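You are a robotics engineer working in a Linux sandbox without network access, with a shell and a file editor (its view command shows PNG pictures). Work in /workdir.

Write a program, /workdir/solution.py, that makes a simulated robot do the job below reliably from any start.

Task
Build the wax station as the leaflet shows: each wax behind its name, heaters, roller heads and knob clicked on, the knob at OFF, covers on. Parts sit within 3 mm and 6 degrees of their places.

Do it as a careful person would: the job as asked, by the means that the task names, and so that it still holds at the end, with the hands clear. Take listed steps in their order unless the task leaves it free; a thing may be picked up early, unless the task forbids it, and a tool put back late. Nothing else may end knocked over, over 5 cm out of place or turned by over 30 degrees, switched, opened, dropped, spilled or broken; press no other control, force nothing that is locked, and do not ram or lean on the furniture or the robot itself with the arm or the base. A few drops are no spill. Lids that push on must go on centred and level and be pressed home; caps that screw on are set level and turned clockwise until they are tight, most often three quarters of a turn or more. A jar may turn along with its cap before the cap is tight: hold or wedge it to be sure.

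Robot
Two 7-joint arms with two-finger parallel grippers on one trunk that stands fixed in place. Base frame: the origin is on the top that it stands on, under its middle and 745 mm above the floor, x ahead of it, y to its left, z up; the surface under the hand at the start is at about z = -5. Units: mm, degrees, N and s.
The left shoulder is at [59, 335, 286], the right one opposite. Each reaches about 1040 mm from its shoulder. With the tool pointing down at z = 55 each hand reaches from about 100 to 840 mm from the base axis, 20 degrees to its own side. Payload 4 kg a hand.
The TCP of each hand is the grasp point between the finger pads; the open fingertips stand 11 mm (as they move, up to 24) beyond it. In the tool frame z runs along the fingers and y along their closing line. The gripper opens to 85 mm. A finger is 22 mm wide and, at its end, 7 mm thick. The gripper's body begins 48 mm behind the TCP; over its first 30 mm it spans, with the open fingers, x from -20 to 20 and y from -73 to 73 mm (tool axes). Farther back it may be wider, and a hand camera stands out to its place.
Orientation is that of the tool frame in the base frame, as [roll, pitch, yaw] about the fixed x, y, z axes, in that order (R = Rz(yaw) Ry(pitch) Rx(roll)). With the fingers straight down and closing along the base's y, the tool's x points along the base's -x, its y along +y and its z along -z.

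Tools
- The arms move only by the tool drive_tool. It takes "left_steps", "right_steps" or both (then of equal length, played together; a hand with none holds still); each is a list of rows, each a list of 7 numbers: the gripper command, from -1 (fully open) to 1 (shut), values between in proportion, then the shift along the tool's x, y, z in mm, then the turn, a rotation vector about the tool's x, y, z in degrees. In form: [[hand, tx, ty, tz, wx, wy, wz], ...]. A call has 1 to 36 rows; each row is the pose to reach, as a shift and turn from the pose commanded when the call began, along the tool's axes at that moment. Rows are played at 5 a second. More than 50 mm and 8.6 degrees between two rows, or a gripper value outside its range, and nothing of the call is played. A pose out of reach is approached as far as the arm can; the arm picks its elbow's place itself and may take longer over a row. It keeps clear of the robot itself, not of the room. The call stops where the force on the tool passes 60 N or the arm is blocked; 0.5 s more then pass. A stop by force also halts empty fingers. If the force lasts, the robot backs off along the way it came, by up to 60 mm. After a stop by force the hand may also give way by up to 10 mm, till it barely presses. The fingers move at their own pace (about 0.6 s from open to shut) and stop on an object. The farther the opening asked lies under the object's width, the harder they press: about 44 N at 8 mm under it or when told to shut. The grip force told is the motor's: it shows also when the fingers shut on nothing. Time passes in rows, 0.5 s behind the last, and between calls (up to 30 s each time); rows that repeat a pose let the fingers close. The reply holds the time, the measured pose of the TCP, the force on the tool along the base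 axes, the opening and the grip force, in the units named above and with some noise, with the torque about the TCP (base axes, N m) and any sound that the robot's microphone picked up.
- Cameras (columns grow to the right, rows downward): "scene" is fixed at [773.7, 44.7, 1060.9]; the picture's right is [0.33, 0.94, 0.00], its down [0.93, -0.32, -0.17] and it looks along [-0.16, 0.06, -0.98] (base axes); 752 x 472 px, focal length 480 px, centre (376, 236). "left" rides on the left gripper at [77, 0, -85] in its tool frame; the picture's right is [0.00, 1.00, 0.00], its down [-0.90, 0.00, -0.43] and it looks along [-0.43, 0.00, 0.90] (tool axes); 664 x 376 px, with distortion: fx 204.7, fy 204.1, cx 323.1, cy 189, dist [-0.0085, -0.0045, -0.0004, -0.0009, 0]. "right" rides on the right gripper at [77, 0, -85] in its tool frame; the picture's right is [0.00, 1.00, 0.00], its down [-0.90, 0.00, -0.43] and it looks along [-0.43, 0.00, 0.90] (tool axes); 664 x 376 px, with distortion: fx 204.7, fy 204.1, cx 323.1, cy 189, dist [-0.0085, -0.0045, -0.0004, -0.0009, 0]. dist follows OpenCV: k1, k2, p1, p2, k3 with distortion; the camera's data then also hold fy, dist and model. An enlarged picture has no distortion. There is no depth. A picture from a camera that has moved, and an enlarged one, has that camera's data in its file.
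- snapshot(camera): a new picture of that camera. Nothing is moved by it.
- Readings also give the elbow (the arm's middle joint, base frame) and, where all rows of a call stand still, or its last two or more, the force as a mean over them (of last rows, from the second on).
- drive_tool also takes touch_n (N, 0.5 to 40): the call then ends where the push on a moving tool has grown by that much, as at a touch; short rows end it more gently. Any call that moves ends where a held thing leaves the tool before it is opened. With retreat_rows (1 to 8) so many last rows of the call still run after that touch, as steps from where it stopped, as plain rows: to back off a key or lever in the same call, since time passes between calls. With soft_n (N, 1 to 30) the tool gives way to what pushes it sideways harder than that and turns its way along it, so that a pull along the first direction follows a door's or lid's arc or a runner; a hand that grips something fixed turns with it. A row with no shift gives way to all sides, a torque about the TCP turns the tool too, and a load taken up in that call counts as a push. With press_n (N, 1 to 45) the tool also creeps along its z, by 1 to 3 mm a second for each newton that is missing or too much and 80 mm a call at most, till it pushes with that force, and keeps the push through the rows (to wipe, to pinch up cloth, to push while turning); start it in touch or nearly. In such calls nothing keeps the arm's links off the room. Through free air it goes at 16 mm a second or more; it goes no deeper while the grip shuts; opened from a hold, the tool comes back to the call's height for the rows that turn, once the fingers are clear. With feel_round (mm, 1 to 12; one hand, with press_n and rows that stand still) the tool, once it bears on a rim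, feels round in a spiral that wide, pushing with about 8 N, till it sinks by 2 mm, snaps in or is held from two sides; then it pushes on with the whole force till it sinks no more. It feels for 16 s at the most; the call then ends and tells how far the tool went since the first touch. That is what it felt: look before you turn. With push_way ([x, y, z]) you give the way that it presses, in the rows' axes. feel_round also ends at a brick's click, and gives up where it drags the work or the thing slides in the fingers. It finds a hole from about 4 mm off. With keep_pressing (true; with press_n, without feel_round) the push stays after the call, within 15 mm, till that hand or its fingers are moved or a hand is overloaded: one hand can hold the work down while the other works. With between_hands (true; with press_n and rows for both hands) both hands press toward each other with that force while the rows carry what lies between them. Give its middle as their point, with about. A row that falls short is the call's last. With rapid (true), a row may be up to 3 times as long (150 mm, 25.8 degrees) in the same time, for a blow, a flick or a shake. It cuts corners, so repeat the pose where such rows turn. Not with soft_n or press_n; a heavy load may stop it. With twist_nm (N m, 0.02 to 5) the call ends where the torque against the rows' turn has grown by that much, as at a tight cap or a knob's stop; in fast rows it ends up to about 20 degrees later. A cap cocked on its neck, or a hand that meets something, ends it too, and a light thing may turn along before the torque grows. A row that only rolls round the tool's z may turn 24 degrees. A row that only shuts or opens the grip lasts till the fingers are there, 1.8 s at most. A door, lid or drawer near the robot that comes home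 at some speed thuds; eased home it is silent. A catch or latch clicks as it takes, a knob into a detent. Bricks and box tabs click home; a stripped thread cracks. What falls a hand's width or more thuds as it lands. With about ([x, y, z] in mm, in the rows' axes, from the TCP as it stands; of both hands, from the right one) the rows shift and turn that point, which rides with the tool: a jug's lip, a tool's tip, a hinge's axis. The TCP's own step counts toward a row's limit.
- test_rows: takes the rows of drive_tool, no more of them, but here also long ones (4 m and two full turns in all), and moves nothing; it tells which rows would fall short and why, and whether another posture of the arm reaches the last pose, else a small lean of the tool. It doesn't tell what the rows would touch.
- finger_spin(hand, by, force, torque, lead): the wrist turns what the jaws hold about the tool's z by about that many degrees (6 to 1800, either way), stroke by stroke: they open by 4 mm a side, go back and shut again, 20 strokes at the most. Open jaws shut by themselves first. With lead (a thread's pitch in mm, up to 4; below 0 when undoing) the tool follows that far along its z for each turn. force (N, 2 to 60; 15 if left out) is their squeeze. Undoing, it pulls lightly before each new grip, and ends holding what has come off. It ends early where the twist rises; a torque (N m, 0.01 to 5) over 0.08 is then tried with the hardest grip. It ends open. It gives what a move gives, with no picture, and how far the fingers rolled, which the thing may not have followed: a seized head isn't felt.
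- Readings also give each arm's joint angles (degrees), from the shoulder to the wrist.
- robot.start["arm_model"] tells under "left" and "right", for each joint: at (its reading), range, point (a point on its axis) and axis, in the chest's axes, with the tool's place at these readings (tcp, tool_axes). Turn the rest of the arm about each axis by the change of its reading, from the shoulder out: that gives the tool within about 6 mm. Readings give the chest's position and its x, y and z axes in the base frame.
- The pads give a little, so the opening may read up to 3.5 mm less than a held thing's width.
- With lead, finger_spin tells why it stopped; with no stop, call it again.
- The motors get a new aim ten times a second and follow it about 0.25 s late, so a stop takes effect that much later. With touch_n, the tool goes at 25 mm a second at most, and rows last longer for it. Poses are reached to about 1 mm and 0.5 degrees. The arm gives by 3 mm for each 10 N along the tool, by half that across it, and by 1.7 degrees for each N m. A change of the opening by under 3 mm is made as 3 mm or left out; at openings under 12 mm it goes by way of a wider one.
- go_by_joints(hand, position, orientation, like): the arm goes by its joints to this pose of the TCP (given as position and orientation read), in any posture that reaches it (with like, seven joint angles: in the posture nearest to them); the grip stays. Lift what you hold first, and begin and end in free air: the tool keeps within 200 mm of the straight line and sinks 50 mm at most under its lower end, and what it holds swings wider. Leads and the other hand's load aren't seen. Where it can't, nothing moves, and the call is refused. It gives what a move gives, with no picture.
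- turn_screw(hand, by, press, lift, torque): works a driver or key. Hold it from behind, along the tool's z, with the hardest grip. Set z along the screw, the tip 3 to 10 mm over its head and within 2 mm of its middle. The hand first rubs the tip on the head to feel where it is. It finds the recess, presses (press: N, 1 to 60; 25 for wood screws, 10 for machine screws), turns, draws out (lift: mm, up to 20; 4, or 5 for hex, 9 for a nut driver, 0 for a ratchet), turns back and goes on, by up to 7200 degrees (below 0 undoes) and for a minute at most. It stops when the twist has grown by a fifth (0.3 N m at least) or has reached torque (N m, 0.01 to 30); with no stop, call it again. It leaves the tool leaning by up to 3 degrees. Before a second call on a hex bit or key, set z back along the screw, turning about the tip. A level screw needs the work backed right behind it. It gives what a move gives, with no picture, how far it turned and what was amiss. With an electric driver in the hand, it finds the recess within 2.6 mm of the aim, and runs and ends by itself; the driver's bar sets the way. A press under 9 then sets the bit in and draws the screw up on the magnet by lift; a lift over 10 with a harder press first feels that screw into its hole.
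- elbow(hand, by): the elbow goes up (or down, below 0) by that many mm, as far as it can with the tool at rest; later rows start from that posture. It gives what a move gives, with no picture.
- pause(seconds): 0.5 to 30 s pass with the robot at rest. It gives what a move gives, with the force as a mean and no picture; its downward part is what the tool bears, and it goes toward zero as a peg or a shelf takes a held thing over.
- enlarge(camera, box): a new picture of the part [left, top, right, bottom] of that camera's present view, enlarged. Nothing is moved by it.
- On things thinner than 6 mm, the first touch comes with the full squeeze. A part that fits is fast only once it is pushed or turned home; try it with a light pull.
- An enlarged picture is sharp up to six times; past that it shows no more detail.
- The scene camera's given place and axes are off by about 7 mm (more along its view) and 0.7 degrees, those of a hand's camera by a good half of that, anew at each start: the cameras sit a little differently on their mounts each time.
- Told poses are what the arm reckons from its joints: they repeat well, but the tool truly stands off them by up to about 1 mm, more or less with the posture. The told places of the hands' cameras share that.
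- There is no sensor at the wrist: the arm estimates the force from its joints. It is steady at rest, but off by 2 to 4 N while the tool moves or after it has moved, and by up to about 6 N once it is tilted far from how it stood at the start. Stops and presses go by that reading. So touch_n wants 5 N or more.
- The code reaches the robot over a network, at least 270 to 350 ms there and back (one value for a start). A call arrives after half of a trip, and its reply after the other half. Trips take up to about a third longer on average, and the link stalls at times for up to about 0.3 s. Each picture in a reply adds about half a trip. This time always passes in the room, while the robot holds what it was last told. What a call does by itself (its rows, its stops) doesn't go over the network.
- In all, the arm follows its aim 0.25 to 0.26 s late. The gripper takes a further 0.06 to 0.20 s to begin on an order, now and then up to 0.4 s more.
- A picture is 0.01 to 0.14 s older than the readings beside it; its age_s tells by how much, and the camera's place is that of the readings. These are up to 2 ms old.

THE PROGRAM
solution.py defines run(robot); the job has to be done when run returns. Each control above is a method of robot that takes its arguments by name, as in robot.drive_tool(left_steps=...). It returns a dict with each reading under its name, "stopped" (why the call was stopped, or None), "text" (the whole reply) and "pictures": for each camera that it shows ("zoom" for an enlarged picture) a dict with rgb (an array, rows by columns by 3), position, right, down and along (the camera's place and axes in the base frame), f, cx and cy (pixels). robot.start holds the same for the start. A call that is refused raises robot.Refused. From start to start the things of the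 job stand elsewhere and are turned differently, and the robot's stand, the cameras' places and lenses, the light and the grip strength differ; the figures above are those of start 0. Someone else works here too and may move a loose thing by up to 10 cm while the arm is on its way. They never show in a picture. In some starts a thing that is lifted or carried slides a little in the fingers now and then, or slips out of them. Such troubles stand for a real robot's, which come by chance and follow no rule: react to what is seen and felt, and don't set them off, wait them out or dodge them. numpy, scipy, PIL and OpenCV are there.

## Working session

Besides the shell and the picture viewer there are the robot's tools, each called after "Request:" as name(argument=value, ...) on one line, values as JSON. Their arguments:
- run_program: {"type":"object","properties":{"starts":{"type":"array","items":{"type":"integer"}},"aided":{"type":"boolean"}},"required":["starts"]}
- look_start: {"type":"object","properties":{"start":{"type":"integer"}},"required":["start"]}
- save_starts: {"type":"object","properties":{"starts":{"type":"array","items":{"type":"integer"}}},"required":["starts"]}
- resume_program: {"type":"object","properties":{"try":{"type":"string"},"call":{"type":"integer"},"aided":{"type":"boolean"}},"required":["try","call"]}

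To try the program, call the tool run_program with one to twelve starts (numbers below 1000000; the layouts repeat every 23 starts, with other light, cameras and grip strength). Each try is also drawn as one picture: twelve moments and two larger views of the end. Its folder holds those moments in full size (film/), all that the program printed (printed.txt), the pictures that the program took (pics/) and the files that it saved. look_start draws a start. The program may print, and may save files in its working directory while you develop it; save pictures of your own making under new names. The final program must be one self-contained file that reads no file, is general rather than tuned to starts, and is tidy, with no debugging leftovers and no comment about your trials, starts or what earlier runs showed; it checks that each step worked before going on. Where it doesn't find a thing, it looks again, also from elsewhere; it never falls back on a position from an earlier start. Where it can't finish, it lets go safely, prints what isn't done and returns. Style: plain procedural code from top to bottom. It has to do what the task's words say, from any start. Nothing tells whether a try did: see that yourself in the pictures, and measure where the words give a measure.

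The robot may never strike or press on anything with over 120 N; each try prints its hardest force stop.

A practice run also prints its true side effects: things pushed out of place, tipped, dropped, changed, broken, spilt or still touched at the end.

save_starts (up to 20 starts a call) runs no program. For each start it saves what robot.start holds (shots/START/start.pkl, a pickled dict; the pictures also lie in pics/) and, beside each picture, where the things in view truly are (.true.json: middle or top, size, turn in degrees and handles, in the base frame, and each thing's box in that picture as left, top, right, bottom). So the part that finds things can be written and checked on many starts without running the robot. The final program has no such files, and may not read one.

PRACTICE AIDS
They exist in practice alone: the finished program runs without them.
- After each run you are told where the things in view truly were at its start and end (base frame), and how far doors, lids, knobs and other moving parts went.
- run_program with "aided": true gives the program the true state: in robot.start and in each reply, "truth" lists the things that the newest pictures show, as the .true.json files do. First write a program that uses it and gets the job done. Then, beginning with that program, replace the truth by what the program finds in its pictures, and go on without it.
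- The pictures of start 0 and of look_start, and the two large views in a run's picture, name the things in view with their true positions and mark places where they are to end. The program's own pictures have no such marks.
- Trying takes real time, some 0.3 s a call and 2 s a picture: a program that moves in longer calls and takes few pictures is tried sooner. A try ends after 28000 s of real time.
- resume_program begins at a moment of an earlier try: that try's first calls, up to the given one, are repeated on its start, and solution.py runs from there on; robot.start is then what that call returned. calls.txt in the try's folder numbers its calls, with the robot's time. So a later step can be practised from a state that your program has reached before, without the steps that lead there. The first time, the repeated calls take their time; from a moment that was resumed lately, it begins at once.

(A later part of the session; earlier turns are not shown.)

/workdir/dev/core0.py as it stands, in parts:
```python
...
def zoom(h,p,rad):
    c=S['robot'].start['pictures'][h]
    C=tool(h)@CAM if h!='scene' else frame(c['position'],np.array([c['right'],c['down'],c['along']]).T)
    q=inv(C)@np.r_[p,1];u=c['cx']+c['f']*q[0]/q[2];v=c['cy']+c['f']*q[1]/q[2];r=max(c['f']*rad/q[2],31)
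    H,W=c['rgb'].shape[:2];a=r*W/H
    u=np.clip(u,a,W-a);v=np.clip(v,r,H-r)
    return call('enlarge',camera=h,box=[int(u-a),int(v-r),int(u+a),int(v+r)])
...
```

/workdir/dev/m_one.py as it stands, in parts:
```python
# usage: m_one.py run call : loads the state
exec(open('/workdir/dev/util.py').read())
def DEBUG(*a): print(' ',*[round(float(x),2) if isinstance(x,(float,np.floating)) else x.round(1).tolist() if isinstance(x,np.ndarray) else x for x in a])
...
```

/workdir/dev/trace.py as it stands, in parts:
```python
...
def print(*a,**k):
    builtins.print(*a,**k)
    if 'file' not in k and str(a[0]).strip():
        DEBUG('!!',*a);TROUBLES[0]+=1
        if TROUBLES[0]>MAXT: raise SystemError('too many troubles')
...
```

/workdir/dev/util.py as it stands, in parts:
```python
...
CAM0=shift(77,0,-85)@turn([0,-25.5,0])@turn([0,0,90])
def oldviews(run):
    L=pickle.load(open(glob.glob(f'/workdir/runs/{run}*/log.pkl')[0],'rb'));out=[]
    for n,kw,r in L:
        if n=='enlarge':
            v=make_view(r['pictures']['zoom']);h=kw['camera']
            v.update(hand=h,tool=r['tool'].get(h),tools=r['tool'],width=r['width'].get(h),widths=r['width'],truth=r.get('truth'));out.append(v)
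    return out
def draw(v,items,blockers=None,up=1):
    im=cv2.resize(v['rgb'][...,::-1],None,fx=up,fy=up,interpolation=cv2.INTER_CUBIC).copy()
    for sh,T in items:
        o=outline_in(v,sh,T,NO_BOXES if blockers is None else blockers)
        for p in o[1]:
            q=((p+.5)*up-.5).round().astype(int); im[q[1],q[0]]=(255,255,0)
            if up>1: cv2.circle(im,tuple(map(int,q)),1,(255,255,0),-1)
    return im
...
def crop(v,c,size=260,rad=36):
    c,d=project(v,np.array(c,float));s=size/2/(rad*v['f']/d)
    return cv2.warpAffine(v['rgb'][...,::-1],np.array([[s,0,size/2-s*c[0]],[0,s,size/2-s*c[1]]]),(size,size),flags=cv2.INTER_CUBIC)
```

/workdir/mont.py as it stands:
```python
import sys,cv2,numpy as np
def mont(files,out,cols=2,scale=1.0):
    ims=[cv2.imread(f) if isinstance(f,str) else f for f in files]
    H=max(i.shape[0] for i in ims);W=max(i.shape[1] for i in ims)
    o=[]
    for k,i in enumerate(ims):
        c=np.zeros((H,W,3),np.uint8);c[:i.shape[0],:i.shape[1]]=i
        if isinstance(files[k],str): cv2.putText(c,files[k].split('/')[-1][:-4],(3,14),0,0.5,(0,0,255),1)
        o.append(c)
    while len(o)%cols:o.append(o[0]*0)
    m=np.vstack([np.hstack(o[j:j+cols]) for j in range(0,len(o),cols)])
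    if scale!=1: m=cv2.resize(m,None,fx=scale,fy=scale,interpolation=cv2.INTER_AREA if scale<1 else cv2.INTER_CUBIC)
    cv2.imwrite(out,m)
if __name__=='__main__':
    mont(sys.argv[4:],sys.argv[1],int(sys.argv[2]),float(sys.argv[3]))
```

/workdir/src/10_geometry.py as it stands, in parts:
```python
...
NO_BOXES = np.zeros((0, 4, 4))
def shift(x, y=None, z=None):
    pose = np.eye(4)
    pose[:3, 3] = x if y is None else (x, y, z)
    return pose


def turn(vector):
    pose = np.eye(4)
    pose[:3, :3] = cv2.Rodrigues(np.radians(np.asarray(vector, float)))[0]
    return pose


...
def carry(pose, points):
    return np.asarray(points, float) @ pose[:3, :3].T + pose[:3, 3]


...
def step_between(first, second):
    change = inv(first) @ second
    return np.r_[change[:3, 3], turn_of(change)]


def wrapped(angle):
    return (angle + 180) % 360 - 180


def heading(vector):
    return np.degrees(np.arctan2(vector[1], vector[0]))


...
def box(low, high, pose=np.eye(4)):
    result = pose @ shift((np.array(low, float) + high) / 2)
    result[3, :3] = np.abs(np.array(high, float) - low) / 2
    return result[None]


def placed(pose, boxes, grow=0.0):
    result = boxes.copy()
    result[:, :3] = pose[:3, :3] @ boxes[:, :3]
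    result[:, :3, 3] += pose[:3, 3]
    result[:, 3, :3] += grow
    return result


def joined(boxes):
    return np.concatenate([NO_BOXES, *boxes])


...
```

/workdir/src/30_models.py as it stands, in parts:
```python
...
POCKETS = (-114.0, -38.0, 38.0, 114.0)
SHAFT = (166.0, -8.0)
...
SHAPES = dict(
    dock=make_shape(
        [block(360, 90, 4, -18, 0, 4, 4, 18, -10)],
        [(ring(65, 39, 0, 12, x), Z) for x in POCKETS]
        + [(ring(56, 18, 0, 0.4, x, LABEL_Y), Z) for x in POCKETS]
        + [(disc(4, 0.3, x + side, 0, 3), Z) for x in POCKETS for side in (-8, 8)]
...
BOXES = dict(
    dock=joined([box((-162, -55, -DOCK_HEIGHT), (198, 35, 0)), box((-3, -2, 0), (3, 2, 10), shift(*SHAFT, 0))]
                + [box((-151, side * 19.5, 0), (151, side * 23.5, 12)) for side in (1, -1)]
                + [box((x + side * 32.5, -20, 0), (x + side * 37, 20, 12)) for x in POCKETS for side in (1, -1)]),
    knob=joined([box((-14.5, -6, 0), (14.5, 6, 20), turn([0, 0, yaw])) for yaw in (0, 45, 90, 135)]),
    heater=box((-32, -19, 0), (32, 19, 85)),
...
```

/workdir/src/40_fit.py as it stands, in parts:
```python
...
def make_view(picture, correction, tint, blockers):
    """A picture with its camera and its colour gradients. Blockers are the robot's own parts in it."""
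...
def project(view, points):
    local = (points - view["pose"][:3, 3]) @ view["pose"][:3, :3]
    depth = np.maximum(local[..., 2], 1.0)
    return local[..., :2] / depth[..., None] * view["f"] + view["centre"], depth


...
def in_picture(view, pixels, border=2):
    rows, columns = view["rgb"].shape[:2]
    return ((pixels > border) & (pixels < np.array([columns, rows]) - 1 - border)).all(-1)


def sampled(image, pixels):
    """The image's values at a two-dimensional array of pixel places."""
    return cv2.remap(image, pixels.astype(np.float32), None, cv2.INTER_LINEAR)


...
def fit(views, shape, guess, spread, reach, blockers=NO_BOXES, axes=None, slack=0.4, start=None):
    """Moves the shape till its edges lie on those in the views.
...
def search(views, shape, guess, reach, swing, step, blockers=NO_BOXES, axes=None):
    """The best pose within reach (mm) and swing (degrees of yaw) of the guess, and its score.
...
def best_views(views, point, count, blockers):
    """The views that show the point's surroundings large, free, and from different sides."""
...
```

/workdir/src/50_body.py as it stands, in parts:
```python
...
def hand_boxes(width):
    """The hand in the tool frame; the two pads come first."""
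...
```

View /workdir/pics/end_030.png

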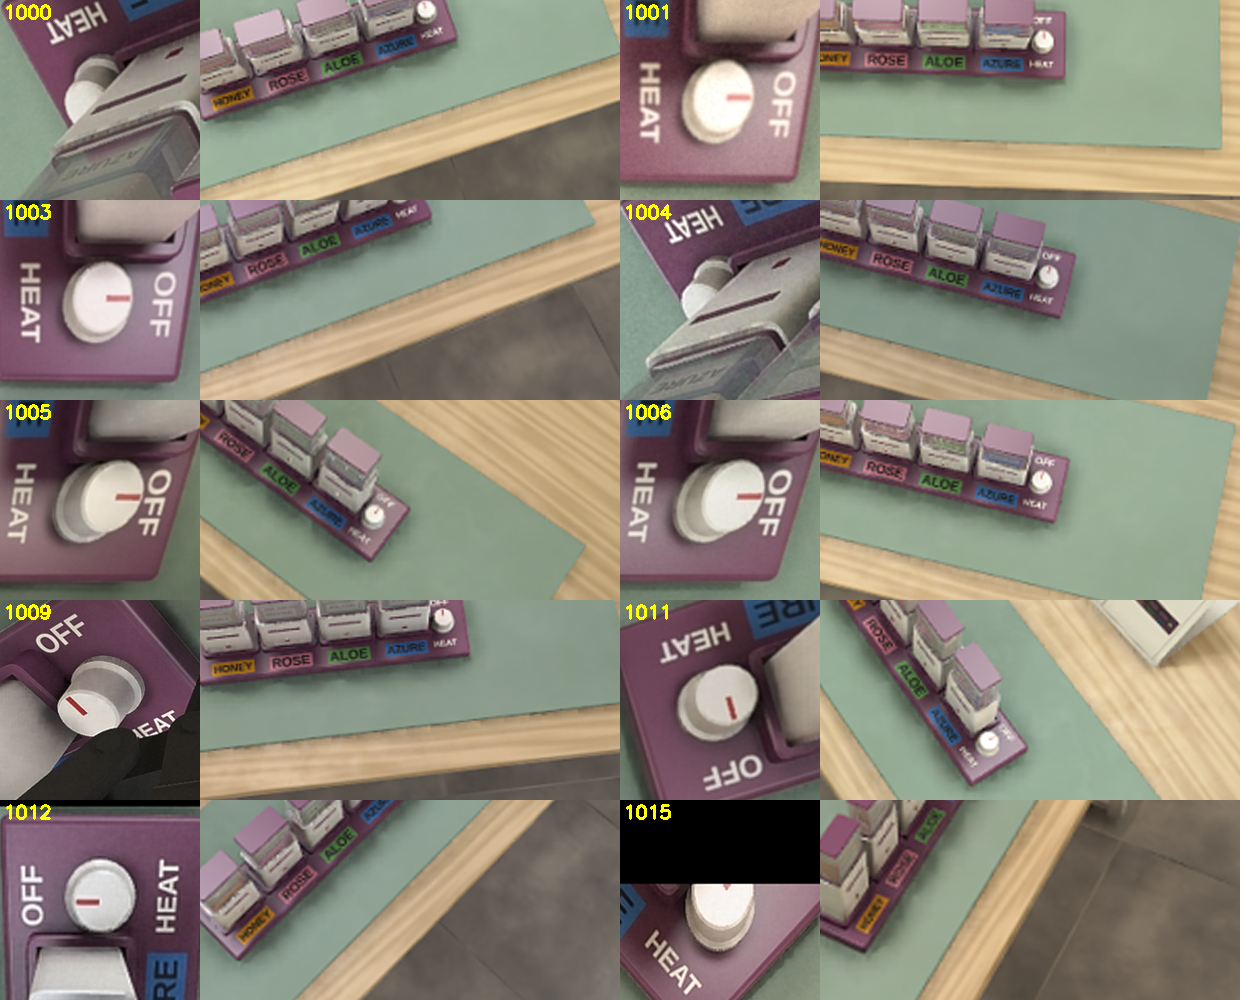

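```bash
cd /workdir && cat > dev/m_end.py <<'EOF'
# usage: m_end.py run start:x,y,x,y,z ...   (true middles of the honey and azure heaters) - measures the knob in the run's late pictures
exec(open('/workdir/dev/util.py').read())
ims=[]
G=np.stack(np.meshgrid(np.arange(-13,13.01,.2),np.arange(-13,13.01,.2)),-1)
for a in sys.argv[2:]:
    s,q=a.split(':');x0,y0,x1,y1,z=map(float,q.split(','));d=f'/workdir/runs/{sys.argv[1]}_start{s}'
    D0=shift((x0+x1)/2,(y0+y1)/2,z-43)@turn([0,0,heading((x1-x0,y1-y0))]);off=shift(*SHAFT,.7)
    stacks=joined([box((x-32,-19,0),(x+32,19,147),D0) for x in POCKETS]);V=[]
    F=sorted(glob.glob(d+'/pics/*zoom.json'))
    for f in F[-70:]:
        p=json.load(open(f));p['rgb']=cv2.imread(f[:-4]+'png')[...,::-1];v=make_view(p,np.eye(4),np.ones(3),NO_BOXES);v['n']=os.path.basename(f)[:3]
        v['blockers']=joined([stacks]+[placed(v['told']@inv(CAM0),hand_boxes(w)[:10]) for w in (30,55)]);V.append(v)
    res=[]
    for v in best_views(V,carry(D0@off,20*Z),14,NO_BOXES):
        g=search([v],SHAPES['dock'],D0,(12,12,12),2,1.5)[0]
        D,q=fit([v],SHAPES['dock'],g,(3,3,4,.4,.4,.7),2,placed(D0@off,BOXES['knob']),slack=.05)
        p,sh=fit([v],SHAPES['knob'],D@off,(2,2,.7,.01,.01,4),1.5,slack=.05)
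        c=sampled(v['rgb'],project(v,carry(D@off,np.dstack([G,np.full(G.shape[:2],20.3)])))[0]).astype(float)
        mid=step_between(D@off,p)[:2];inside=norm(G-mid,axis=2)<10
        g=c[...,1]/np.median(c[...,1][inside]);m=inside&(g<.72)&(c[...,0]>1.25*c[...,1])
        if q<.6 or not 11<m.sum()*.04<26: continue
        P=G[m];w,e=np.linalg.eigh(np.cov(P.T));ax=e[:,1]*np.sign(e[:,1]@(P.mean(0)-mid))
        if w[1]/w[0]>8: res.append((sh+q,v,D,np.r_[mid,wrapped(heading(ax)-90)]))
    res.sort(key=lambda r:-r[0]);R=np.array([r[3] for r in res]);print(s,'knob dx,dy,yaw',np.median(R,0).round(1),'yaw range',R[:,2].min().round(1),R[:,2].max().round(1),'in',len(res),'pictures')
    im=crop(res[0][1],carry(res[0][2]@off,10*Z),200,42);cv2.putText(im,s,(3,18),0,.6,(0,255,255),2)
    e=cv2.imread(sorted(glob.glob(d+'/film/*.png'))[-1]);p=json.load(open(sorted(glob.glob(d+'/pics/*scene.json'))[0]));k=e.shape[1]/752;p.update(rgb=e[...,::-1],f=p['f']*k,cx=p['cx']*k,cy=p['cy']*k)
    A=project(make_view(p,np.eye(4),np.ones(3),NO_BOXES),carry(D0,[(-185,0,50),(215,0,50)]))[0]
    M=cv2.estimateAffinePartial2D(np.float32([A[0],A[1],A.mean(0)]),np.float32([(0,100),(420,100),(210,100)]))[0]
    ims.append(np.hstack([im,cv2.warpAffine(e,M,(420,200),flags=cv2.INTER_CUBIC)]))
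ims+=[ims[0]*0]*(len(ims)%2)
cv2.imwrite(f'pics/end_{sys.argv[1]}b.png',np.vstack([np.hstack(ims[i:i+2]) for i in range(0,len(ims),2)]))
EOF
python3 dev/m_end.py 030 1000:474,-154,473,74,66 1001:648,-227,507,-47,61 1003:547,74,573,300,63 1004:455,-107,467,121,69 1005:582,-414,560,-187,65 1006:488,-104,484,124,65 1009:570,-343,556,-115,63 1011:484,-68,483,160,67 1012:520,-82,494,145,69 1015:642,-186,499,-8,65
```

```text
1000 knob dx,dy,yaw [ 0.4  0.  -0. ] yaw range -1.7 1.1 in 5 pictures
1001 knob dx,dy,yaw [ 0.2 -0.4 -0.6] yaw range -1.3 2.1 in 5 pictures
1003 knob dx,dy,yaw [ 1.  -0.1 -0.5] yaw range -1.1 0.1 in 2 pictures
1004 knob dx,dy,yaw [ 0.4 -0.  -0.6] yaw range -1.7 90.6 in 5 pictures
1005 knob dx,dy,yaw [ 0.5 -0.1 -1.8] yaw range -2.5 -1.1 in 4 pictures
1006 knob dx,dy,yaw [ 0.2 -0.2  1.4] yaw range 0.1 90.4 in 8 pictures
1009 knob dx,dy,yaw [ 0.2  0.1 -0.1] yaw range -0.9 89.7 in 7 pictures
1011 knob dx,dy,yaw [ 0.3 -0.2 -0.7] yaw range -1.1 0.7 in 8 pictures
1012 knob dx,dy,yaw [ 0.2 -0.   0.1] yaw range -0.0 0.5 in 6 pictures
1015 knob dx,dy,yaw [ 0.5 -0.1 -0.6] yaw range -1.3 -0.4 in 6 pictures/workdir/dev/m_end.py:20: RuntimeWarning: invalid value encountered in divide
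  g=c[...,1]/np.median(c[...,1][inside]);m=inside&(g<.72)&(c[...,0]>1.25*c[...,1])
/workdir/dev/m_end.py:20: RuntimeWarning: divide by zero encountered in divide
  g=c[...,1]/np.median(c[...,1][inside]);m=inside&(g<.72)&(c[...,0]>1.25*c[...,1])
```

View /workdir/pics/end_030b.png

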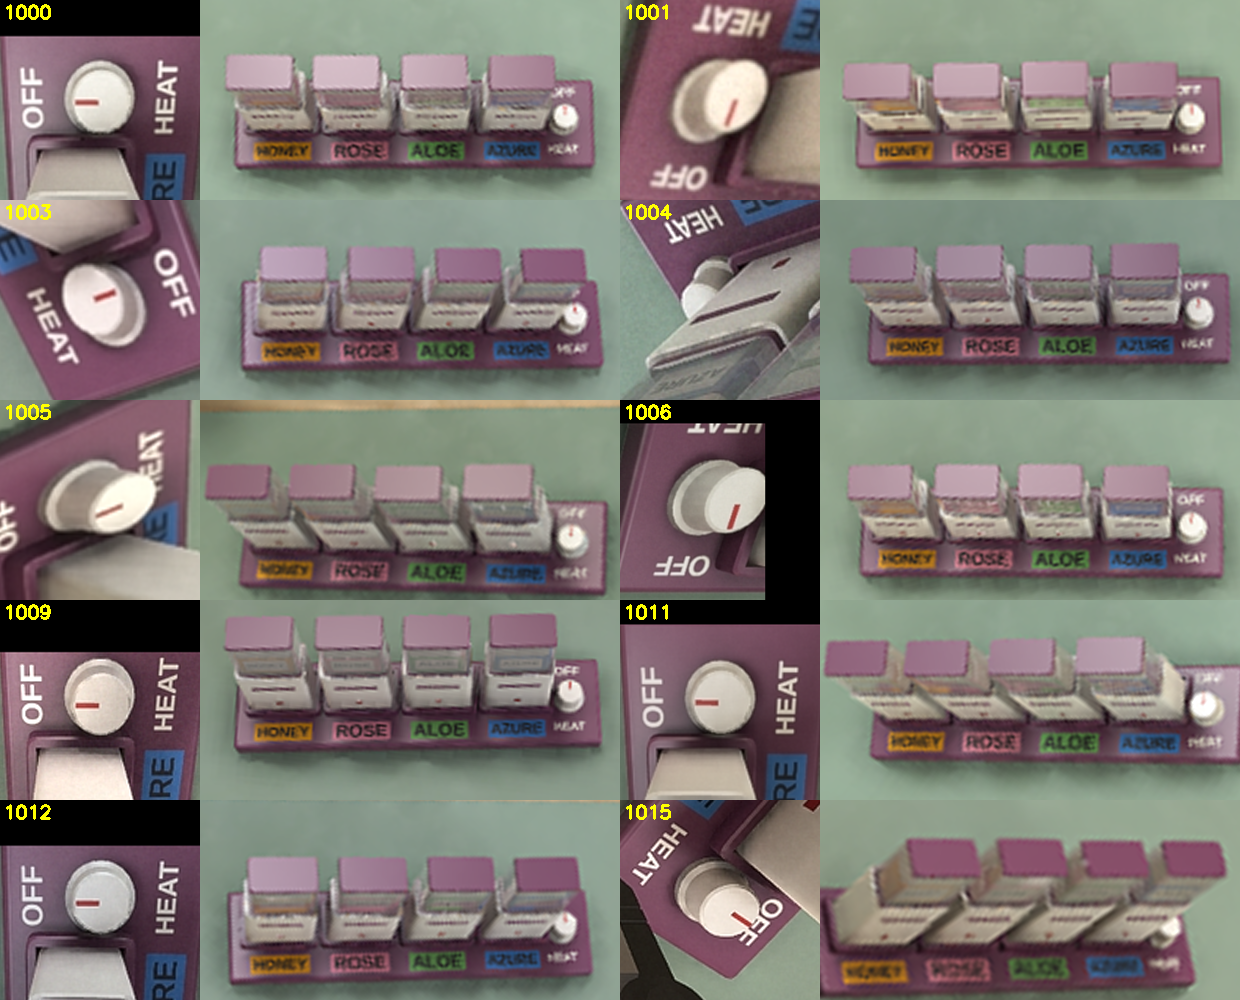

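Request:
run_program(starts=[1013,1002,1008,1010,1014,1016,1017,1018,1019,1020,1021,1022])

```text
start 1013: the simulator could not run this start; take another

start 1002: the program ran to its end; ended at 940 s after 475 calls; force stops 0; side effects: none; picture: runs/031_start1002/film.png
truly, at the start (base frame, mm): honey wax cartridge middle [365.0, 151.0, 57.0], turned -171.0 degrees; roller cover middle [599.0, 175.0, 31.0], turned 93.0 degrees; rose wax cartridge middle [478.0, 298.0, 57.0], turned -66.0 degrees; roller cover middle [595.0, 267.0, 31.0], turned 93.0 degrees; aloe wax cartridge middle [356.0, 296.0, 57.0], turned -88.0 degrees; roller cover middle [523.0, 156.0, 31.0], turned 161.0 degrees; azure wax cartridge middle [596.0, 82.0, 57.0], turned -135.0 degrees; roller cover middle [530.0, 264.0, 31.0], turned 93.0 degrees; cartridge heater middle [487.0, -320.0, 43.0], turned 93.0 degrees; roller head middle [622.0, -314.0, 12.0], turned 93.0 degrees; cartridge heater middle [491.0, -412.0, 43.0], turned 93.0 degrees; roller head middle [626.0, -406.0, 12.0], turned 93.0 degrees; cartridge heater middle [412.0, -324.0, 43.0], turned 93.0 degrees; roller head middle [557.0, -317.0, 12.0], turned 93.0 degrees; cartridge heater middle [416.0, -416.0, 43.0], turned 93.0 degrees; roller head middle [561.0, -409.0, 12.0], turned 93.0 degrees
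truly, at the end (base frame, mm): honey wax cartridge middle [513.0, -205.0, 89.0], turned -87.0 degrees; roller cover middle [502.0, 21.0, 136.0], turned 92.0 degrees; rose wax cartridge middle [510.0, -130.0, 89.0], turned -88.0 degrees; roller cover middle [507.0, -53.0, 136.0], turned 93.0 degrees; aloe wax cartridge middle [506.0, -54.0, 89.0], turned -87.0 degrees; roller cover middle [513.0, -205.0, 136.0], turned -88.0 degrees; azure wax cartridge middle [503.0, 22.0, 89.0], turned -87.0 degrees; roller cover middle [509.0, -131.0, 136.0], turned -87.0 degrees; cartridge heater middle [502.0, 22.0, 63.0], turned 93.0 degrees; roller head middle [510.0, -130.0, 149.0], turned -87.0 degrees; cartridge heater middle [506.0, -54.0, 63.0], turned 93.0 degrees; roller head middle [513.0, -205.0, 149.0], turned 93.0 degrees; cartridge heater middle [513.0, -206.0, 63.0], turned 93.0 degrees; roller head middle [503.0, 22.0, 149.0], turned -87.0 degrees; cartridge heater middle [509.0, -130.0, 63.0], turned 92.0 degrees; roller head middle [506.0, -54.0, 149.0], turned 92.0 degrees
The wax station is built.

start 1008: the program ran to its end; ended at 962 s after 494 calls; force stops 0; side effects: none; picture: runs/031_start1008/film.png
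truly, at the start (base frame, mm): honey wax cartridge middle [330.0, 309.0, 54.0], turned 69.0 degrees; roller cover middle [627.0, 187.0, 37.0], turned 86.0 degrees; rose wax cartridge middle [477.0, 247.0, 62.0], turned -34.0 degrees; roller cover middle [642.0, 288.0, 37.0], turned 35.0 degrees; aloe wax cartridge middle [293.0, 211.0, 54.0], turned -159.0 degrees; roller cover middle [562.0, 192.0, 37.0], turned 86.0 degrees; azure wax cartridge middle [337.0, 136.0, 54.0], turned 81.0 degrees; roller cover middle [569.0, 284.0, 37.0], turned 86.0 degrees; cartridge heater middle [469.0, -297.0, 25.0], turned -4.0 degrees; roller head middle [591.0, -301.0, 17.0], turned 86.0 degrees; cartridge heater middle [450.0, -383.0, 48.0], turned 86.0 degrees; roller head middle [576.0, -376.0, 17.0], turned 43.0 degrees; cartridge heater middle [382.0, -286.0, 48.0], turned 86.0 degrees; roller head middle [527.0, -297.0, 17.0], turned 86.0 degrees; cartridge heater middle [375.0, -378.0, 48.0], turned 86.0 degrees; roller head middle [520.0, -388.0, 17.0], turned 86.0 degrees
truly, at the end (base frame, mm): honey wax cartridge middle [496.0, -180.0, 94.0], turned -94.0 degrees; roller cover middle [512.0, 47.0, 142.0], turned -94.0 degrees; rose wax cartridge middle [501.0, -105.0, 94.0], turned -94.0 degrees; roller cover middle [501.0, -106.0, 142.0], turned 86.0 degrees; aloe wax cartridge middle [507.0, -29.0, 94.0], turned -95.0 degrees; roller cover middle [495.0, -180.0, 142.0], turned 86.0 degrees; azure wax cartridge middle [513.0, 47.0, 94.0], turned 86.0 degrees; roller cover middle [506.0, -29.0, 142.0], turned 85.0 degrees; cartridge heater middle [496.0, -180.0, 68.0], turned 86.0 degrees; roller head middle [496.0, -180.0, 154.0], turned 86.0 degrees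; cartridge heater middle [512.0, 47.0, 68.0], turned 86.0 degrees; roller head middle [507.0, -29.0, 155.0], turned 85.0 degrees; cartridge heater middle [507.0, -29.0, 68.0], turned 86.0 degrees; roller head middle [513.0, 47.0, 155.0], turned 86.0 degrees; cartridge heater middle [501.0, -105.0, 68.0], turned 86.0 degrees; roller head middle [501.0, -105.0, 154.0], turned 86.0 degrees
The wax station is built.

start 1010: the program ran to its end; ended at 1317 s after 639 calls; force stops 0; side effects: none; picture: runs/031_start1010/film.png
truly, at the start (base frame, mm): honey wax cartridge middle [224.0, 270.0, 49.0], turned -55.0 degrees; roller cover middle [560.0, 296.0, 32.0], turned 96.0 degrees; rose wax cartridge middle [362.0, 471.0, 49.0], turned 82.0 degrees; roller cover middle [550.0, 387.0, 32.0], turned 96.0 degrees; aloe wax cartridge middle [327.0, 392.0, 57.0], turned 162.0 degrees; roller cover middle [495.0, 289.0, 32.0], turned 96.0 degrees; azure wax cartridge middle [605.0, 426.0, 49.0], turned 99.0 degrees; roller cover middle [485.0, 380.0, 32.0], turned 96.0 degrees; cartridge heater middle [477.0, -206.0, 43.0], turned 96.0 degrees; roller head middle [611.0, -192.0, 12.0], turned 96.0 degrees; cartridge heater middle [487.0, -297.0, 43.0], turned 96.0 degrees; roller head middle [621.0, -283.0, 12.0], turned 96.0 degrees; cartridge heater middle [398.0, -195.0, 20.0], turned -34.0 degrees; roller head middle [547.0, -199.0, 12.0], turned 96.0 degrees; cartridge heater middle [419.0, -315.0, 20.0], turned -84.0 degrees; roller head middle [556.0, -290.0, 12.0], turned 96.0 degrees
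truly, at the end (base frame, mm): honey wax cartridge middle [496.0, -89.0, 90.0], turned -84.0 degrees; roller cover middle [471.0, 135.0, 137.0], turned -84.0 degrees; rose wax cartridge middle [488.0, -15.0, 89.0], turned 96.0 degrees; roller cover middle [480.0, 61.0, 137.0], turned 96.0 degrees; aloe wax cartridge middle [479.0, 61.0, 89.0], turned 96.0 degrees; roller cover middle [488.0, -16.0, 137.0], turned -84.0 degrees; azure wax cartridge middle [472.0, 136.0, 89.0], turned 96.0 degrees; roller cover middle [497.0, -90.0, 137.0], turned -84.0 degrees; cartridge heater middle [480.0, 61.0, 63.0], turned 96.0 degrees; roller head middle [496.0, -90.0, 150.0], turned 96.0 degrees; cartridge heater middle [472.0, 137.0, 63.0], turned 96.0 degrees; roller head middle [488.0, -15.0, 149.0], turned 96.0 degrees; cartridge heater middle [488.0, -14.0, 63.0], turned 96.0 degrees; roller head middle [472.0, 136.0, 149.0], turned 96.0 degrees; cartridge heater middle [496.0, -90.0, 63.0], turned 96.0 degrees; roller head middle [479.0, 61.0, 149.0], turned 95.0 degrees
Trying again, as the roller head is not where it was.
Trying again, as the cover is not home.
The wax station is built.

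start 1014: the program ran to its end; ended at 878 s after 460 calls; force stops 0; side effects: none; picture: runs/031_start1014/film.png
truly, at the start (base frame, mm): honey wax cartridge middle [333.0, 317.0, 56.0], turned -15.0 degrees; roller cover middle [627.0, 175.0, 38.0], turned 84.0 degrees; rose wax cartridge middle [414.0, 114.0, 64.0], turned 156.0 degrees; roller cover middle [636.0, 267.0, 38.0], turned 84.0 degrees; aloe wax cartridge middle [439.0, 201.0, 64.0], turned 106.0 degrees; roller cover middle [562.0, 182.0, 38.0], turned 84.0 degrees; azure wax cartridge middle [493.0, 300.0, 64.0], turned -58.0 degrees; roller cover middle [571.0, 273.0, 38.0], turned 84.0 degrees; cartridge heater middle [442.0, -298.0, 50.0], turned 84.0 degrees; roller head middle [576.0, -312.0, 19.0], turned 84.0 degrees; cartridge heater middle [432.0, -390.0, 50.0], turned 84.0 degrees; roller head middle [567.0, -404.0, 19.0], turned 84.0 degrees; cartridge heater middle [367.0, -291.0, 50.0], turned 84.0 degrees; roller head middle [511.0, -306.0, 19.0], turned 84.0 degrees; cartridge heater middle [358.0, -382.0, 50.0], turned 84.0 degrees; roller head middle [496.0, -379.0, 19.0], turned -103.0 degrees
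truly, at the end (base frame, mm): honey wax cartridge middle [484.0, -189.0, 96.0], turned 84.0 degrees; roller cover middle [508.0, 37.0, 144.0], turned 84.0 degrees; rose wax cartridge middle [492.0, -114.0, 96.0], turned 84.0 degrees; roller cover middle [500.0, -38.0, 144.0], turned 84.0 degrees; aloe wax cartridge middle [500.0, -37.0, 96.0], turned 84.0 degrees; roller cover middle [492.0, -113.0, 144.0], turned -96.0 degrees; azure wax cartridge middle [508.0, 38.0, 96.0], turned -96.0 degrees; roller cover middle [485.0, -189.0, 144.0], turned -95.0 degrees; cartridge heater middle [508.0, 38.0, 70.0], turned 84.0 degrees; roller head middle [484.0, -189.0, 156.0], turned 85.0 degrees; cartridge heater middle [500.0, -38.0, 70.0], turned 84.0 degrees; roller head middle [492.0, -114.0, 156.0], turned 84.0 degrees; cartridge heater middle [492.0, -113.0, 70.0], turned 84.0 degrees; roller head middle [509.0, 38.0, 156.0], turned 84.0 degrees; cartridge heater middle [484.0, -189.0, 70.0], turned 84.0 degrees; roller head middle [500.0, -37.0, 156.0], turned -96.0 degrees
The wax station is built.

start 1016: the program ran to its end; ended at 973 s after 487 calls; force stops 0; side effects: none; picture: runs/031_start1016/film.png
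truly, at the start (base frame, mm): honey wax cartridge middle [313.0, 235.0, 54.0], turned -85.0 degrees; roller cover middle [638.0, 182.0, 36.0], turned -135.0 degrees; rose wax cartridge middle [676.0, 113.0, 54.0], turned 158.0 degrees; roller cover middle [626.0, 261.0, 36.0], turned 15.0 degrees; aloe wax cartridge middle [319.0, 320.0, 54.0], turned 98.0 degrees; roller cover middle [553.0, 192.0, 36.0], turned 85.0 degrees; azure wax cartridge middle [597.0, 384.0, 54.0], turned -121.0 degrees; roller cover middle [562.0, 284.0, 36.0], turned 85.0 degrees; cartridge heater middle [439.0, -289.0, 48.0], turned 85.0 degrees; roller head middle [573.0, -302.0, 17.0], turned 85.0 degrees; cartridge heater middle [430.0, -381.0, 48.0], turned 85.0 degrees; roller head middle [580.0, -415.0, 17.0], turned -56.0 degrees; cartridge heater middle [364.0, -283.0, 48.0], turned 85.0 degrees; roller head middle [508.0, -296.0, 17.0], turned 85.0 degrees; cartridge heater middle [335.0, -392.0, 24.0], turned -166.0 degrees; roller head middle [500.0, -387.0, 17.0], turned 85.0 degrees
truly, at the end (base frame, mm): honey wax cartridge middle [479.0, -179.0, 94.0], turned -95.0 degrees; roller cover middle [500.0, 47.0, 141.0], turned 85.0 degrees; rose wax cartridge middle [487.0, -104.0, 94.0], turned 85.0 degrees; roller cover middle [487.0, -103.0, 141.0], turned 85.0 degrees; aloe wax cartridge middle [494.0, -28.0, 94.0], turned 85.0 degrees; roller cover middle [480.0, -178.0, 141.0], turned 85.0 degrees; azure wax cartridge middle [501.0, 48.0, 94.0], turned -95.0 degrees; roller cover middle [494.0, -28.0, 141.0], turned 85.0 degrees; cartridge heater middle [500.0, 48.0, 68.0], turned 85.0 degrees; roller head middle [486.0, -104.0, 154.0], turned 85.0 degrees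; cartridge heater middle [494.0, -28.0, 68.0], turned 85.0 degrees; roller head middle [479.0, -179.0, 154.0], turned 85.0 degrees; cartridge heater middle [487.0, -104.0, 68.0], turned 85.0 degrees; roller head middle [501.0, 48.0, 154.0], turned 84.0 degrees; cartridge heater middle [480.0, -179.0, 68.0], turned 85.0 degrees; roller head middle [494.0, -28.0, 154.0], turned 84.0 degrees
The wax station is built.

start 1017: the program ran to its end; ended at 1003 s after 487 calls; force stops 0; side effects: none; picture: runs/031_start1017/film.png
truly, at the start (base frame, mm): honey wax cartridge middle [275.0, 346.0, 49.0], turned 93.0 degrees; roller cover middle [593.0, 280.0, 31.0], turned 92.0 degrees; rose wax cartridge middle [458.0, 276.0, 57.0], turned 92.0 degrees; roller cover middle [590.0, 372.0, 31.0], turned 92.0 degrees; aloe wax cartridge middle [264.0, 268.0, 49.0], turned 113.0 degrees; roller cover middle [527.0, 293.0, 31.0], turned 91.0 degrees; azure wax cartridge middle [657.0, 284.0, 49.0], turned 50.0 degrees; roller cover middle [525.0, 370.0, 31.0], turned 92.0 degrees; cartridge heater middle [472.0, -214.0, 43.0], turned 92.0 degrees; roller head middle [607.0, -210.0, 12.0], turned 92.0 degrees; cartridge heater middle [474.0, -306.0, 43.0], turned 92.0 degrees; roller head middle [609.0, -302.0, 12.0], turned 92.0 degrees; cartridge heater middle [397.0, -216.0, 43.0], turned 92.0 degrees; roller head middle [542.0, -212.0, 12.0], turned 92.0 degrees; cartridge heater middle [399.0, -308.0, 43.0], turned 92.0 degrees; roller head middle [544.0, -304.0, 12.0], turned 92.0 degrees
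truly, at the end (base frame, mm): honey wax cartridge middle [500.0, -99.0, 89.0], turned 92.0 degrees; roller cover middle [493.0, 128.0, 137.0], turned -88.0 degrees; rose wax cartridge middle [498.0, -24.0, 89.0], turned 92.0 degrees; roller cover middle [495.0, 51.0, 137.0], turned -89.0 degrees; aloe wax cartridge middle [495.0, 52.0, 89.0], turned 91.0 degrees; roller cover middle [497.0, -24.0, 137.0], turned 92.0 degrees; azure wax cartridge middle [493.0, 128.0, 89.0], turned 92.0 degrees; roller cover middle [499.0, -99.0, 137.0], turned 92.0 degrees; cartridge heater middle [495.0, 53.0, 63.0], turned 92.0 degrees; roller head middle [500.0, -99.0, 149.0], turned 91.0 degrees; cartridge heater middle [493.0, 129.0, 63.0], turned 92.0 degrees; roller head middle [498.0, -24.0, 149.0], turned 92.0 degrees; cartridge heater middle [497.0, -23.0, 63.0], turned 92.0 degrees; roller head middle [495.0, 52.0, 149.0], turned 91.0 degrees; cartridge heater middle [499.0, -99.0, 63.0], turned 92.0 degrees; roller head middle [493.0, 128.0, 149.0], turned 91.0 degrees
The wax station is built.

start 1018: the program ran to its end; ended at 1027 s after 530 calls; force stops 0; side effects: none; picture: runs/031_start1018/film.png
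truly, at the start (base frame, mm): honey wax cartridge middle [306.0, 64.0, 60.0], turned 1.0 degrees; roller cover middle [485.0, 143.0, 35.0], turned 129.0 degrees; rose wax cartridge middle [323.0, -94.0, 52.0], turned 59.0 degrees; roller cover middle [427.0, 214.0, 35.0], turned 129.0 degrees; aloe wax cartridge middle [213.0, 109.0, 60.0], turned -26.0 degrees; roller cover middle [434.0, 102.0, 35.0], turned 129.0 degrees; azure wax cartridge middle [360.0, 278.0, 52.0], turned 27.0 degrees; roller cover middle [362.0, 169.0, 35.0], turned -91.0 degrees; cartridge heater middle [687.0, -324.0, 46.0], turned 129.0 degrees; roller head middle [792.0, -239.0, 15.0], turned 129.0 degrees; cartridge heater middle [744.0, -395.0, 46.0], turned 129.0 degrees; roller head middle [850.0, -311.0, 15.0], turned 129.0 degrees; cartridge heater middle [628.0, -371.0, 46.0], turned 129.0 degrees; roller head middle [741.0, -280.0, 15.0], turned 129.0 degrees; cartridge heater middle [684.0, -467.0, 23.0], turned 133.0 degrees; roller head middle [799.0, -352.0, 15.0], turned 129.0 degrees
truly, at the end (base frame, mm): honey wax cartridge middle [641.0, -217.0, 92.0], turned 129.0 degrees; roller cover middle [546.0, -99.0, 140.0], turned 129.0 degrees; rose wax cartridge middle [593.0, -158.0, 92.0], turned 129.0 degrees; roller cover middle [497.0, -39.0, 140.0], turned -51.0 degrees; aloe wax cartridge middle [545.0, -99.0, 92.0], turned -51.0 degrees; roller cover middle [642.0, -217.0, 140.0], turned 129.0 degrees; azure wax cartridge middle [498.0, -39.0, 92.0], turned -51.0 degrees; roller cover middle [592.0, -158.0, 140.0], turned -51.0 degrees; cartridge heater middle [545.0, -98.0, 66.0], turned 129.0 degrees; roller head middle [593.0, -158.0, 152.0], turned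 -51.0 degrees; cartridge heater middle [593.0, -158.0, 66.0], turned 129.0 degrees; roller head middle [641.0, -217.0, 152.0], turned 129.0 degrees; cartridge heater middle [497.0, -39.0, 66.0], turned 129.0 degrees; roller head middle [498.0, -39.0, 152.0], turned 129.0 degrees; cartridge heater middle [640.0, -217.0, 66.0], turned 129.0 degrees; roller head middle [545.0, -99.0, 152.0], turned -51.0 degrees
Trying again, as the roller head slipped out of the fingers.
The wax station is built.

start 1019: the program ran to its end; ended at 985 s after 502 calls; force stops 0; side effects: none; picture: runs/031_start1019/film.png
truly, at the start (base frame, mm): honey wax cartridge middle [332.0, 86.0, 3.0], turned 54.0 degrees; roller cover middle [656.0, -20.0, 30.0], turned 94.0 degrees; rose wax cartridge middle [362.0, -82.0, 47.0], turned -53.0 degrees; roller cover middle [649.0, 71.0, 30.0], turned 94.0 degrees; aloe wax cartridge middle [476.0, 80.0, 55.0], turned -38.0 degrees; roller cover middle [595.0, -44.0, 30.0], turned 21.0 degrees; azure wax cartridge middle [596.0, 176.0, 47.0], turned -35.0 degrees; roller cover middle [577.0, 85.0, 30.0], turned 30.0 degrees; cartridge heater middle [569.0, -521.0, 18.0], turned 13.0 degrees; roller head middle [703.0, -517.0, 10.0], turned 149.0 degrees; cartridge heater middle [566.0, -611.0, 41.0], turned 94.0 degrees; roller head middle [701.0, -601.0, 10.0], turned 94.0 degrees; cartridge heater middle [485.0, -525.0, 41.0], turned 94.0 degrees; roller head middle [629.0, -514.0, 10.0], turned 94.0 degrees; cartridge heater middle [492.0, -617.0, 41.0], turned 94.0 degrees; roller head middle [636.0, -588.0, 10.0], turned 0.0 degrees
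truly, at the end (base frame, mm): honey wax cartridge middle [582.0, -405.0, 88.0], turned -86.0 degrees; roller cover middle [570.0, -254.0, 135.0], turned -86.0 degrees; rose wax cartridge middle [576.0, -328.0, 88.0], turned -85.0 degrees; roller cover middle [565.0, -176.0, 135.0], turned 94.0 degrees; aloe wax cartridge middle [570.0, -253.0, 88.0], turned -86.0 degrees; roller cover middle [582.0, -405.0, 135.0], turned -86.0 degrees; azure wax cartridge middle [565.0, -176.0, 88.0], turned 94.0 degrees; roller cover middle [576.0, -327.0, 135.0], turned 95.0 degrees; cartridge heater middle [582.0, -404.0, 62.0], turned 94.0 degrees; roller head middle [576.0, -328.0, 149.0], turned 94.0 degrees; cartridge heater middle [576.0, -328.0, 62.0], turned 94.0 degrees; roller head middle [582.0, -405.0, 148.0], turned 93.0 degrees; cartridge heater middle [564.0, -177.0, 62.0], turned 94.0 degrees; roller head middle [565.0, -176.0, 148.0], turned 94.0 degrees; cartridge heater middle [570.0, -252.0, 62.0], turned 94.0 degrees; roller head middle [570.0, -253.0, 148.0], turned 94.0 degrees
The wax station is built.

start 1020: the program ran to its end; ended at 997 s after 506 calls; force stops 0; side effects: none; picture: runs/031_start1020/film.png
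truly, at the start (base frame, mm): honey wax cartridge middle [313.0, 265.0, 7.0], turned -110.0 degrees; roller cover middle [612.0, 158.0, 34.0], turned 84.0 degrees; rose wax cartridge middle [500.0, 248.0, 59.0], turned -9.0 degrees; roller cover middle [622.0, 249.0, 34.0], turned 84.0 degrees; aloe wax cartridge middle [332.0, 306.0, 51.0], turned 143.0 degrees; roller cover middle [547.0, 165.0, 34.0], turned 84.0 degrees; azure wax cartridge middle [511.0, 390.0, 9.0], turned 1.0 degrees; roller cover middle [558.0, 257.0, 34.0], turned 84.0 degrees; cartridge heater middle [422.0, -314.0, 45.0], turned 84.0 degrees; roller head middle [556.0, -329.0, 14.0], turned 84.0 degrees; cartridge heater middle [412.0, -405.0, 45.0], turned 84.0 degrees; roller head middle [546.0, -420.0, 14.0], turned 84.0 degrees; cartridge heater middle [348.0, -305.0, 45.0], turned 84.0 degrees; roller head middle [492.0, -322.0, 14.0], turned 84.0 degrees; cartridge heater middle [337.0, -397.0, 45.0], turned 84.0 degrees; roller head middle [481.0, -413.0, 14.0], turned 84.0 degrees
truly, at the end (base frame, mm): honey wax cartridge middle [466.0, -204.0, 91.0], turned 84.0 degrees; roller cover middle [491.0, 21.0, 139.0], turned -96.0 degrees; rose wax cartridge middle [475.0, -129.0, 91.0], turned -97.0 degrees; roller cover middle [483.0, -54.0, 139.0], turned -96.0 degrees; aloe wax cartridge middle [483.0, -53.0, 91.0], turned -96.0 degrees; roller cover middle [474.0, -129.0, 139.0], turned 84.0 degrees; azure wax cartridge middle [491.0, 22.0, 91.0], turned -96.0 degrees; roller cover middle [466.0, -204.0, 139.0], turned 84.0 degrees; cartridge heater middle [491.0, 22.0, 65.0], turned 84.0 degrees; roller head middle [484.0, -53.0, 151.0], turned 83.0 degrees; cartridge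 heater middle [483.0, -53.0, 65.0], turned 84.0 degrees; roller head middle [491.0, 22.0, 152.0], turned 84.0 degrees; cartridge heater middle [474.0, -129.0, 65.0], turned 84.0 degrees; roller head middle [475.0, -129.0, 151.0], turned 84.0 degrees; cartridge heater middle [466.0, -204.0, 65.0], turned 83.0 degrees; roller head middle [466.0, -204.0, 151.0], turned 83.0 degrees
The wax station is built.

start 1021: the program ran to its end; ended at 1149 s after 575 calls; force stops 0; side effects: none; picture: runs/031_start1021/film.png
truly, at the start (base frame, mm): honey wax cartridge middle [208.0, -3.0, 47.0], turned 43.0 degrees; roller cover middle [485.0, 178.0, 29.0], turned 129.0 degrees; rose wax cartridge middle [398.0, -13.0, 55.0], turned -118.0 degrees; roller cover middle [427.0, 249.0, 29.0], turned 129.0 degrees; aloe wax cartridge middle [123.0, 115.0, 2.0], turned 91.0 degrees; roller cover middle [430.0, 151.0, 29.0], turned 44.0 degrees; azure wax cartridge middle [376.0, 55.0, 55.0], turned -108.0 degrees; roller cover middle [376.0, 208.0, 29.0], turned 129.0 degrees; cartridge heater middle [689.0, -288.0, 41.0], turned 129.0 degrees; roller head middle [794.0, -202.0, 10.0], turned 129.0 degrees; cartridge heater middle [747.0, -359.0, 41.0], turned 129.0 degrees; roller head middle [852.0, -274.0, 10.0], turned 129.0 degrees; cartridge heater middle [631.0, -335.0, 41.0], turned 129.0 degrees; roller head middle [744.0, -243.0, 10.0], turned 129.0 degrees; cartridge heater middle [689.0, -406.0, 41.0], turned 129.0 degrees; roller head middle [798.0, -287.0, 10.0], turned 0.0 degrees
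truly, at the end (base frame, mm): honey wax cartridge middle [643.0, -180.0, 87.0], turned 129.0 degrees; roller cover middle [547.0, -64.0, 134.0], turned 130.0 degrees; rose wax cartridge middle [595.0, -121.0, 87.0], turned -51.0 degrees; roller cover middle [498.0, -4.0, 134.0], turned 129.0 degrees; aloe wax cartridge middle [547.0, -63.0, 87.0], turned -50.0 degrees; roller cover middle [642.0, -180.0, 134.0], turned 129.0 degrees; azure wax cartridge middle [499.0, -4.0, 87.0], turned -51.0 degrees; roller cover middle [595.0, -122.0, 134.0], turned -51.0 degrees; cartridge heater middle [546.0, -63.0, 61.0], turned 129.0 degrees; roller head middle [595.0, -121.0, 147.0], turned -51.0 degrees; cartridge heater middle [594.0, -122.0, 61.0], turned 129.0 degrees; roller head middle [644.0, -180.0, 148.0], turned 129.0 degrees; cartridge heater middle [498.0, -4.0, 61.0], turned 129.0 degrees; cartridge heater middle [642.0, -181.0, 61.0], turned -51.0 degrees; roller head middle [547.0, -62.0, 148.0], turned 129.0 degrees; heat knob middle [472.0, 42.0, 28.0], turned 129.0 degrees
Trying again, as the heater slipped out of the fingers.
Trying again, as the heater slipped out of the fingers.
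Trying again, as the heater slipped out of the fingers.
The wax station is built.

start 1022: the program ran to its end; ended at 1120 s after 557 calls; force stops 0; side effects: none; picture: runs/031_start1022/film.png
truly, at the start (base frame, mm): honey wax cartridge middle [285.0, 265.0, 4.0], turned -85.0 degrees; roller cover middle [586.0, 286.0, 31.0], turned 95.0 degrees; rose wax cartridge middle [442.0, 484.0, 49.0], turned -51.0 degrees; roller cover middle [578.0, 378.0, 31.0], turned 95.0 degrees; aloe wax cartridge middle [342.0, 373.0, 57.0], turned 179.0 degrees; roller cover middle [521.0, 281.0, 31.0], turned 95.0 degrees; azure wax cartridge middle [293.0, 181.0, 4.0], turned -85.0 degrees; roller cover middle [514.0, 372.0, 31.0], turned 95.0 degrees; cartridge heater middle [493.0, -213.0, 43.0], turned 95.0 degrees; roller head middle [632.0, -193.0, 12.0], turned -95.0 degrees; cartridge heater middle [501.0, -305.0, 43.0], turned 95.0 degrees; roller head middle [645.0, -305.0, 12.0], turned 60.0 degrees; cartridge heater middle [418.0, -220.0, 43.0], turned 95.0 degrees; roller head middle [563.0, -208.0, 12.0], turned 95.0 degrees; cartridge heater middle [426.0, -311.0, 43.0], turned 95.0 degrees; roller head middle [571.0, -299.0, 12.0], turned 95.0 degrees
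truly, at the end (base frame, mm): honey wax cartridge middle [515.0, -98.0, 89.0], turned 95.0 degrees; roller cover middle [495.0, 128.0, 136.0], turned 95.0 degrees; rose wax cartridge middle [507.0, -22.0, 89.0], turned -85.0 degrees; roller cover middle [502.0, 53.0, 136.0], turned 95.0 degrees; aloe wax cartridge middle [501.0, 54.0, 89.0], turned -85.0 degrees; roller cover middle [508.0, -23.0, 136.0], turned -85.0 degrees; azure wax cartridge middle [495.0, 129.0, 89.0], turned 95.0 degrees; roller cover middle [515.0, -98.0, 136.0], turned 95.0 degrees; cartridge heater middle [501.0, 54.0, 63.0], turned 95.0 degrees; roller head middle [515.0, -98.0, 149.0], turned -85.0 degrees; cartridge heater middle [495.0, 129.0, 63.0], turned 95.0 degrees; roller head middle [507.0, -22.0, 149.0], turned 95.0 degrees; cartridge heater middle [508.0, -22.0, 63.0], turned 95.0 degrees; roller head middle [501.0, 54.0, 149.0], turned -85.0 degrees; cartridge heater middle [514.0, -98.0, 63.0], turned 95.0 degrees; roller head middle [495.0, 129.0, 149.0], turned 95.0 degrees
The wax station is built.
```

```bash
cd /workdir
python3 dev/m_end.py 031 1002:513,-206,502,22,63 1008:496,-180,512,47,68 1010:496,-90,472,137,63 1014:484,-189,508,38,70 1016:480,-179,500,48,68 1017:499,-99,493,129,63 1018:640,-217,497,-39,66 1019:582,-404,564,-177,62 1020:466,-204,491,22,65 1021:642,-181,498,-4,61 1022:514,-98,495,129,63 2>/dev/null
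cat > /tmp/h.py <<'EOF'
exec(open('/workdir/dev/util.py').read())
F=sorted(glob.glob('/workdir/runs/031_start1021/pics/*zoom.json'));P=np.array([498.5,-4,145.]);ims=[]
for f in F[-50:]:
    p=json.load(open(f));p['rgb']=cv2.imread(f[:-4]+'png')[...,::-1];v=make_view(p,np.eye(4),np.ones(3),NO_BOXES)
    if in_picture(v,project(v,P)[0],35):
        im=crop(v,P,240,50);cv2.putText(im,os.path.basename(f)[:3],(3,18),0,.6,(0,255,255),2);ims.append(im)
print(len(ims),F[-1]);k=np.unique(np.r_[np.linspace(0,len(ims)-4,7).astype(int),len(ims)-3,len(ims)-2,len(ims)-1]);ims=[ims[i] for i in k];ims+=[ims[0]*0]*(-len(ims)%5)
cv2.imwrite('/workdir/pics/head1021.png',np.vstack([np.hstack(ims[i:i+5]) for i in range(0,len(ims),5)]))
EOF
python3 /tmp/h.py
```

```text
1002 knob dx,dy,yaw [ 0.4 -0.1 -0.2] yaw range -1.2 0.6 in 8 pictures
1008 knob dx,dy,yaw [ 0.4  0.1 28.5] yaw range 1.0 56.0 in 2 pictures
13 /workdir/runs/031_start1021/pics/629_zoom.json
```

View /workdir/pics/head1021.png

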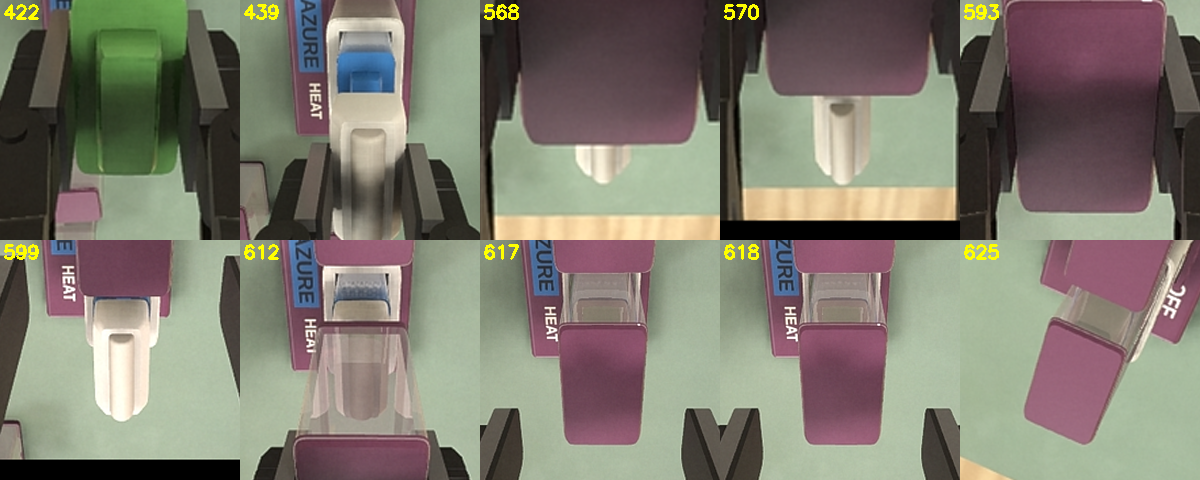

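View /workdir/pics/end_031b.png

```text
The path /workdir/pics/end_031b.png does not exist. Please provide a valid path.
```

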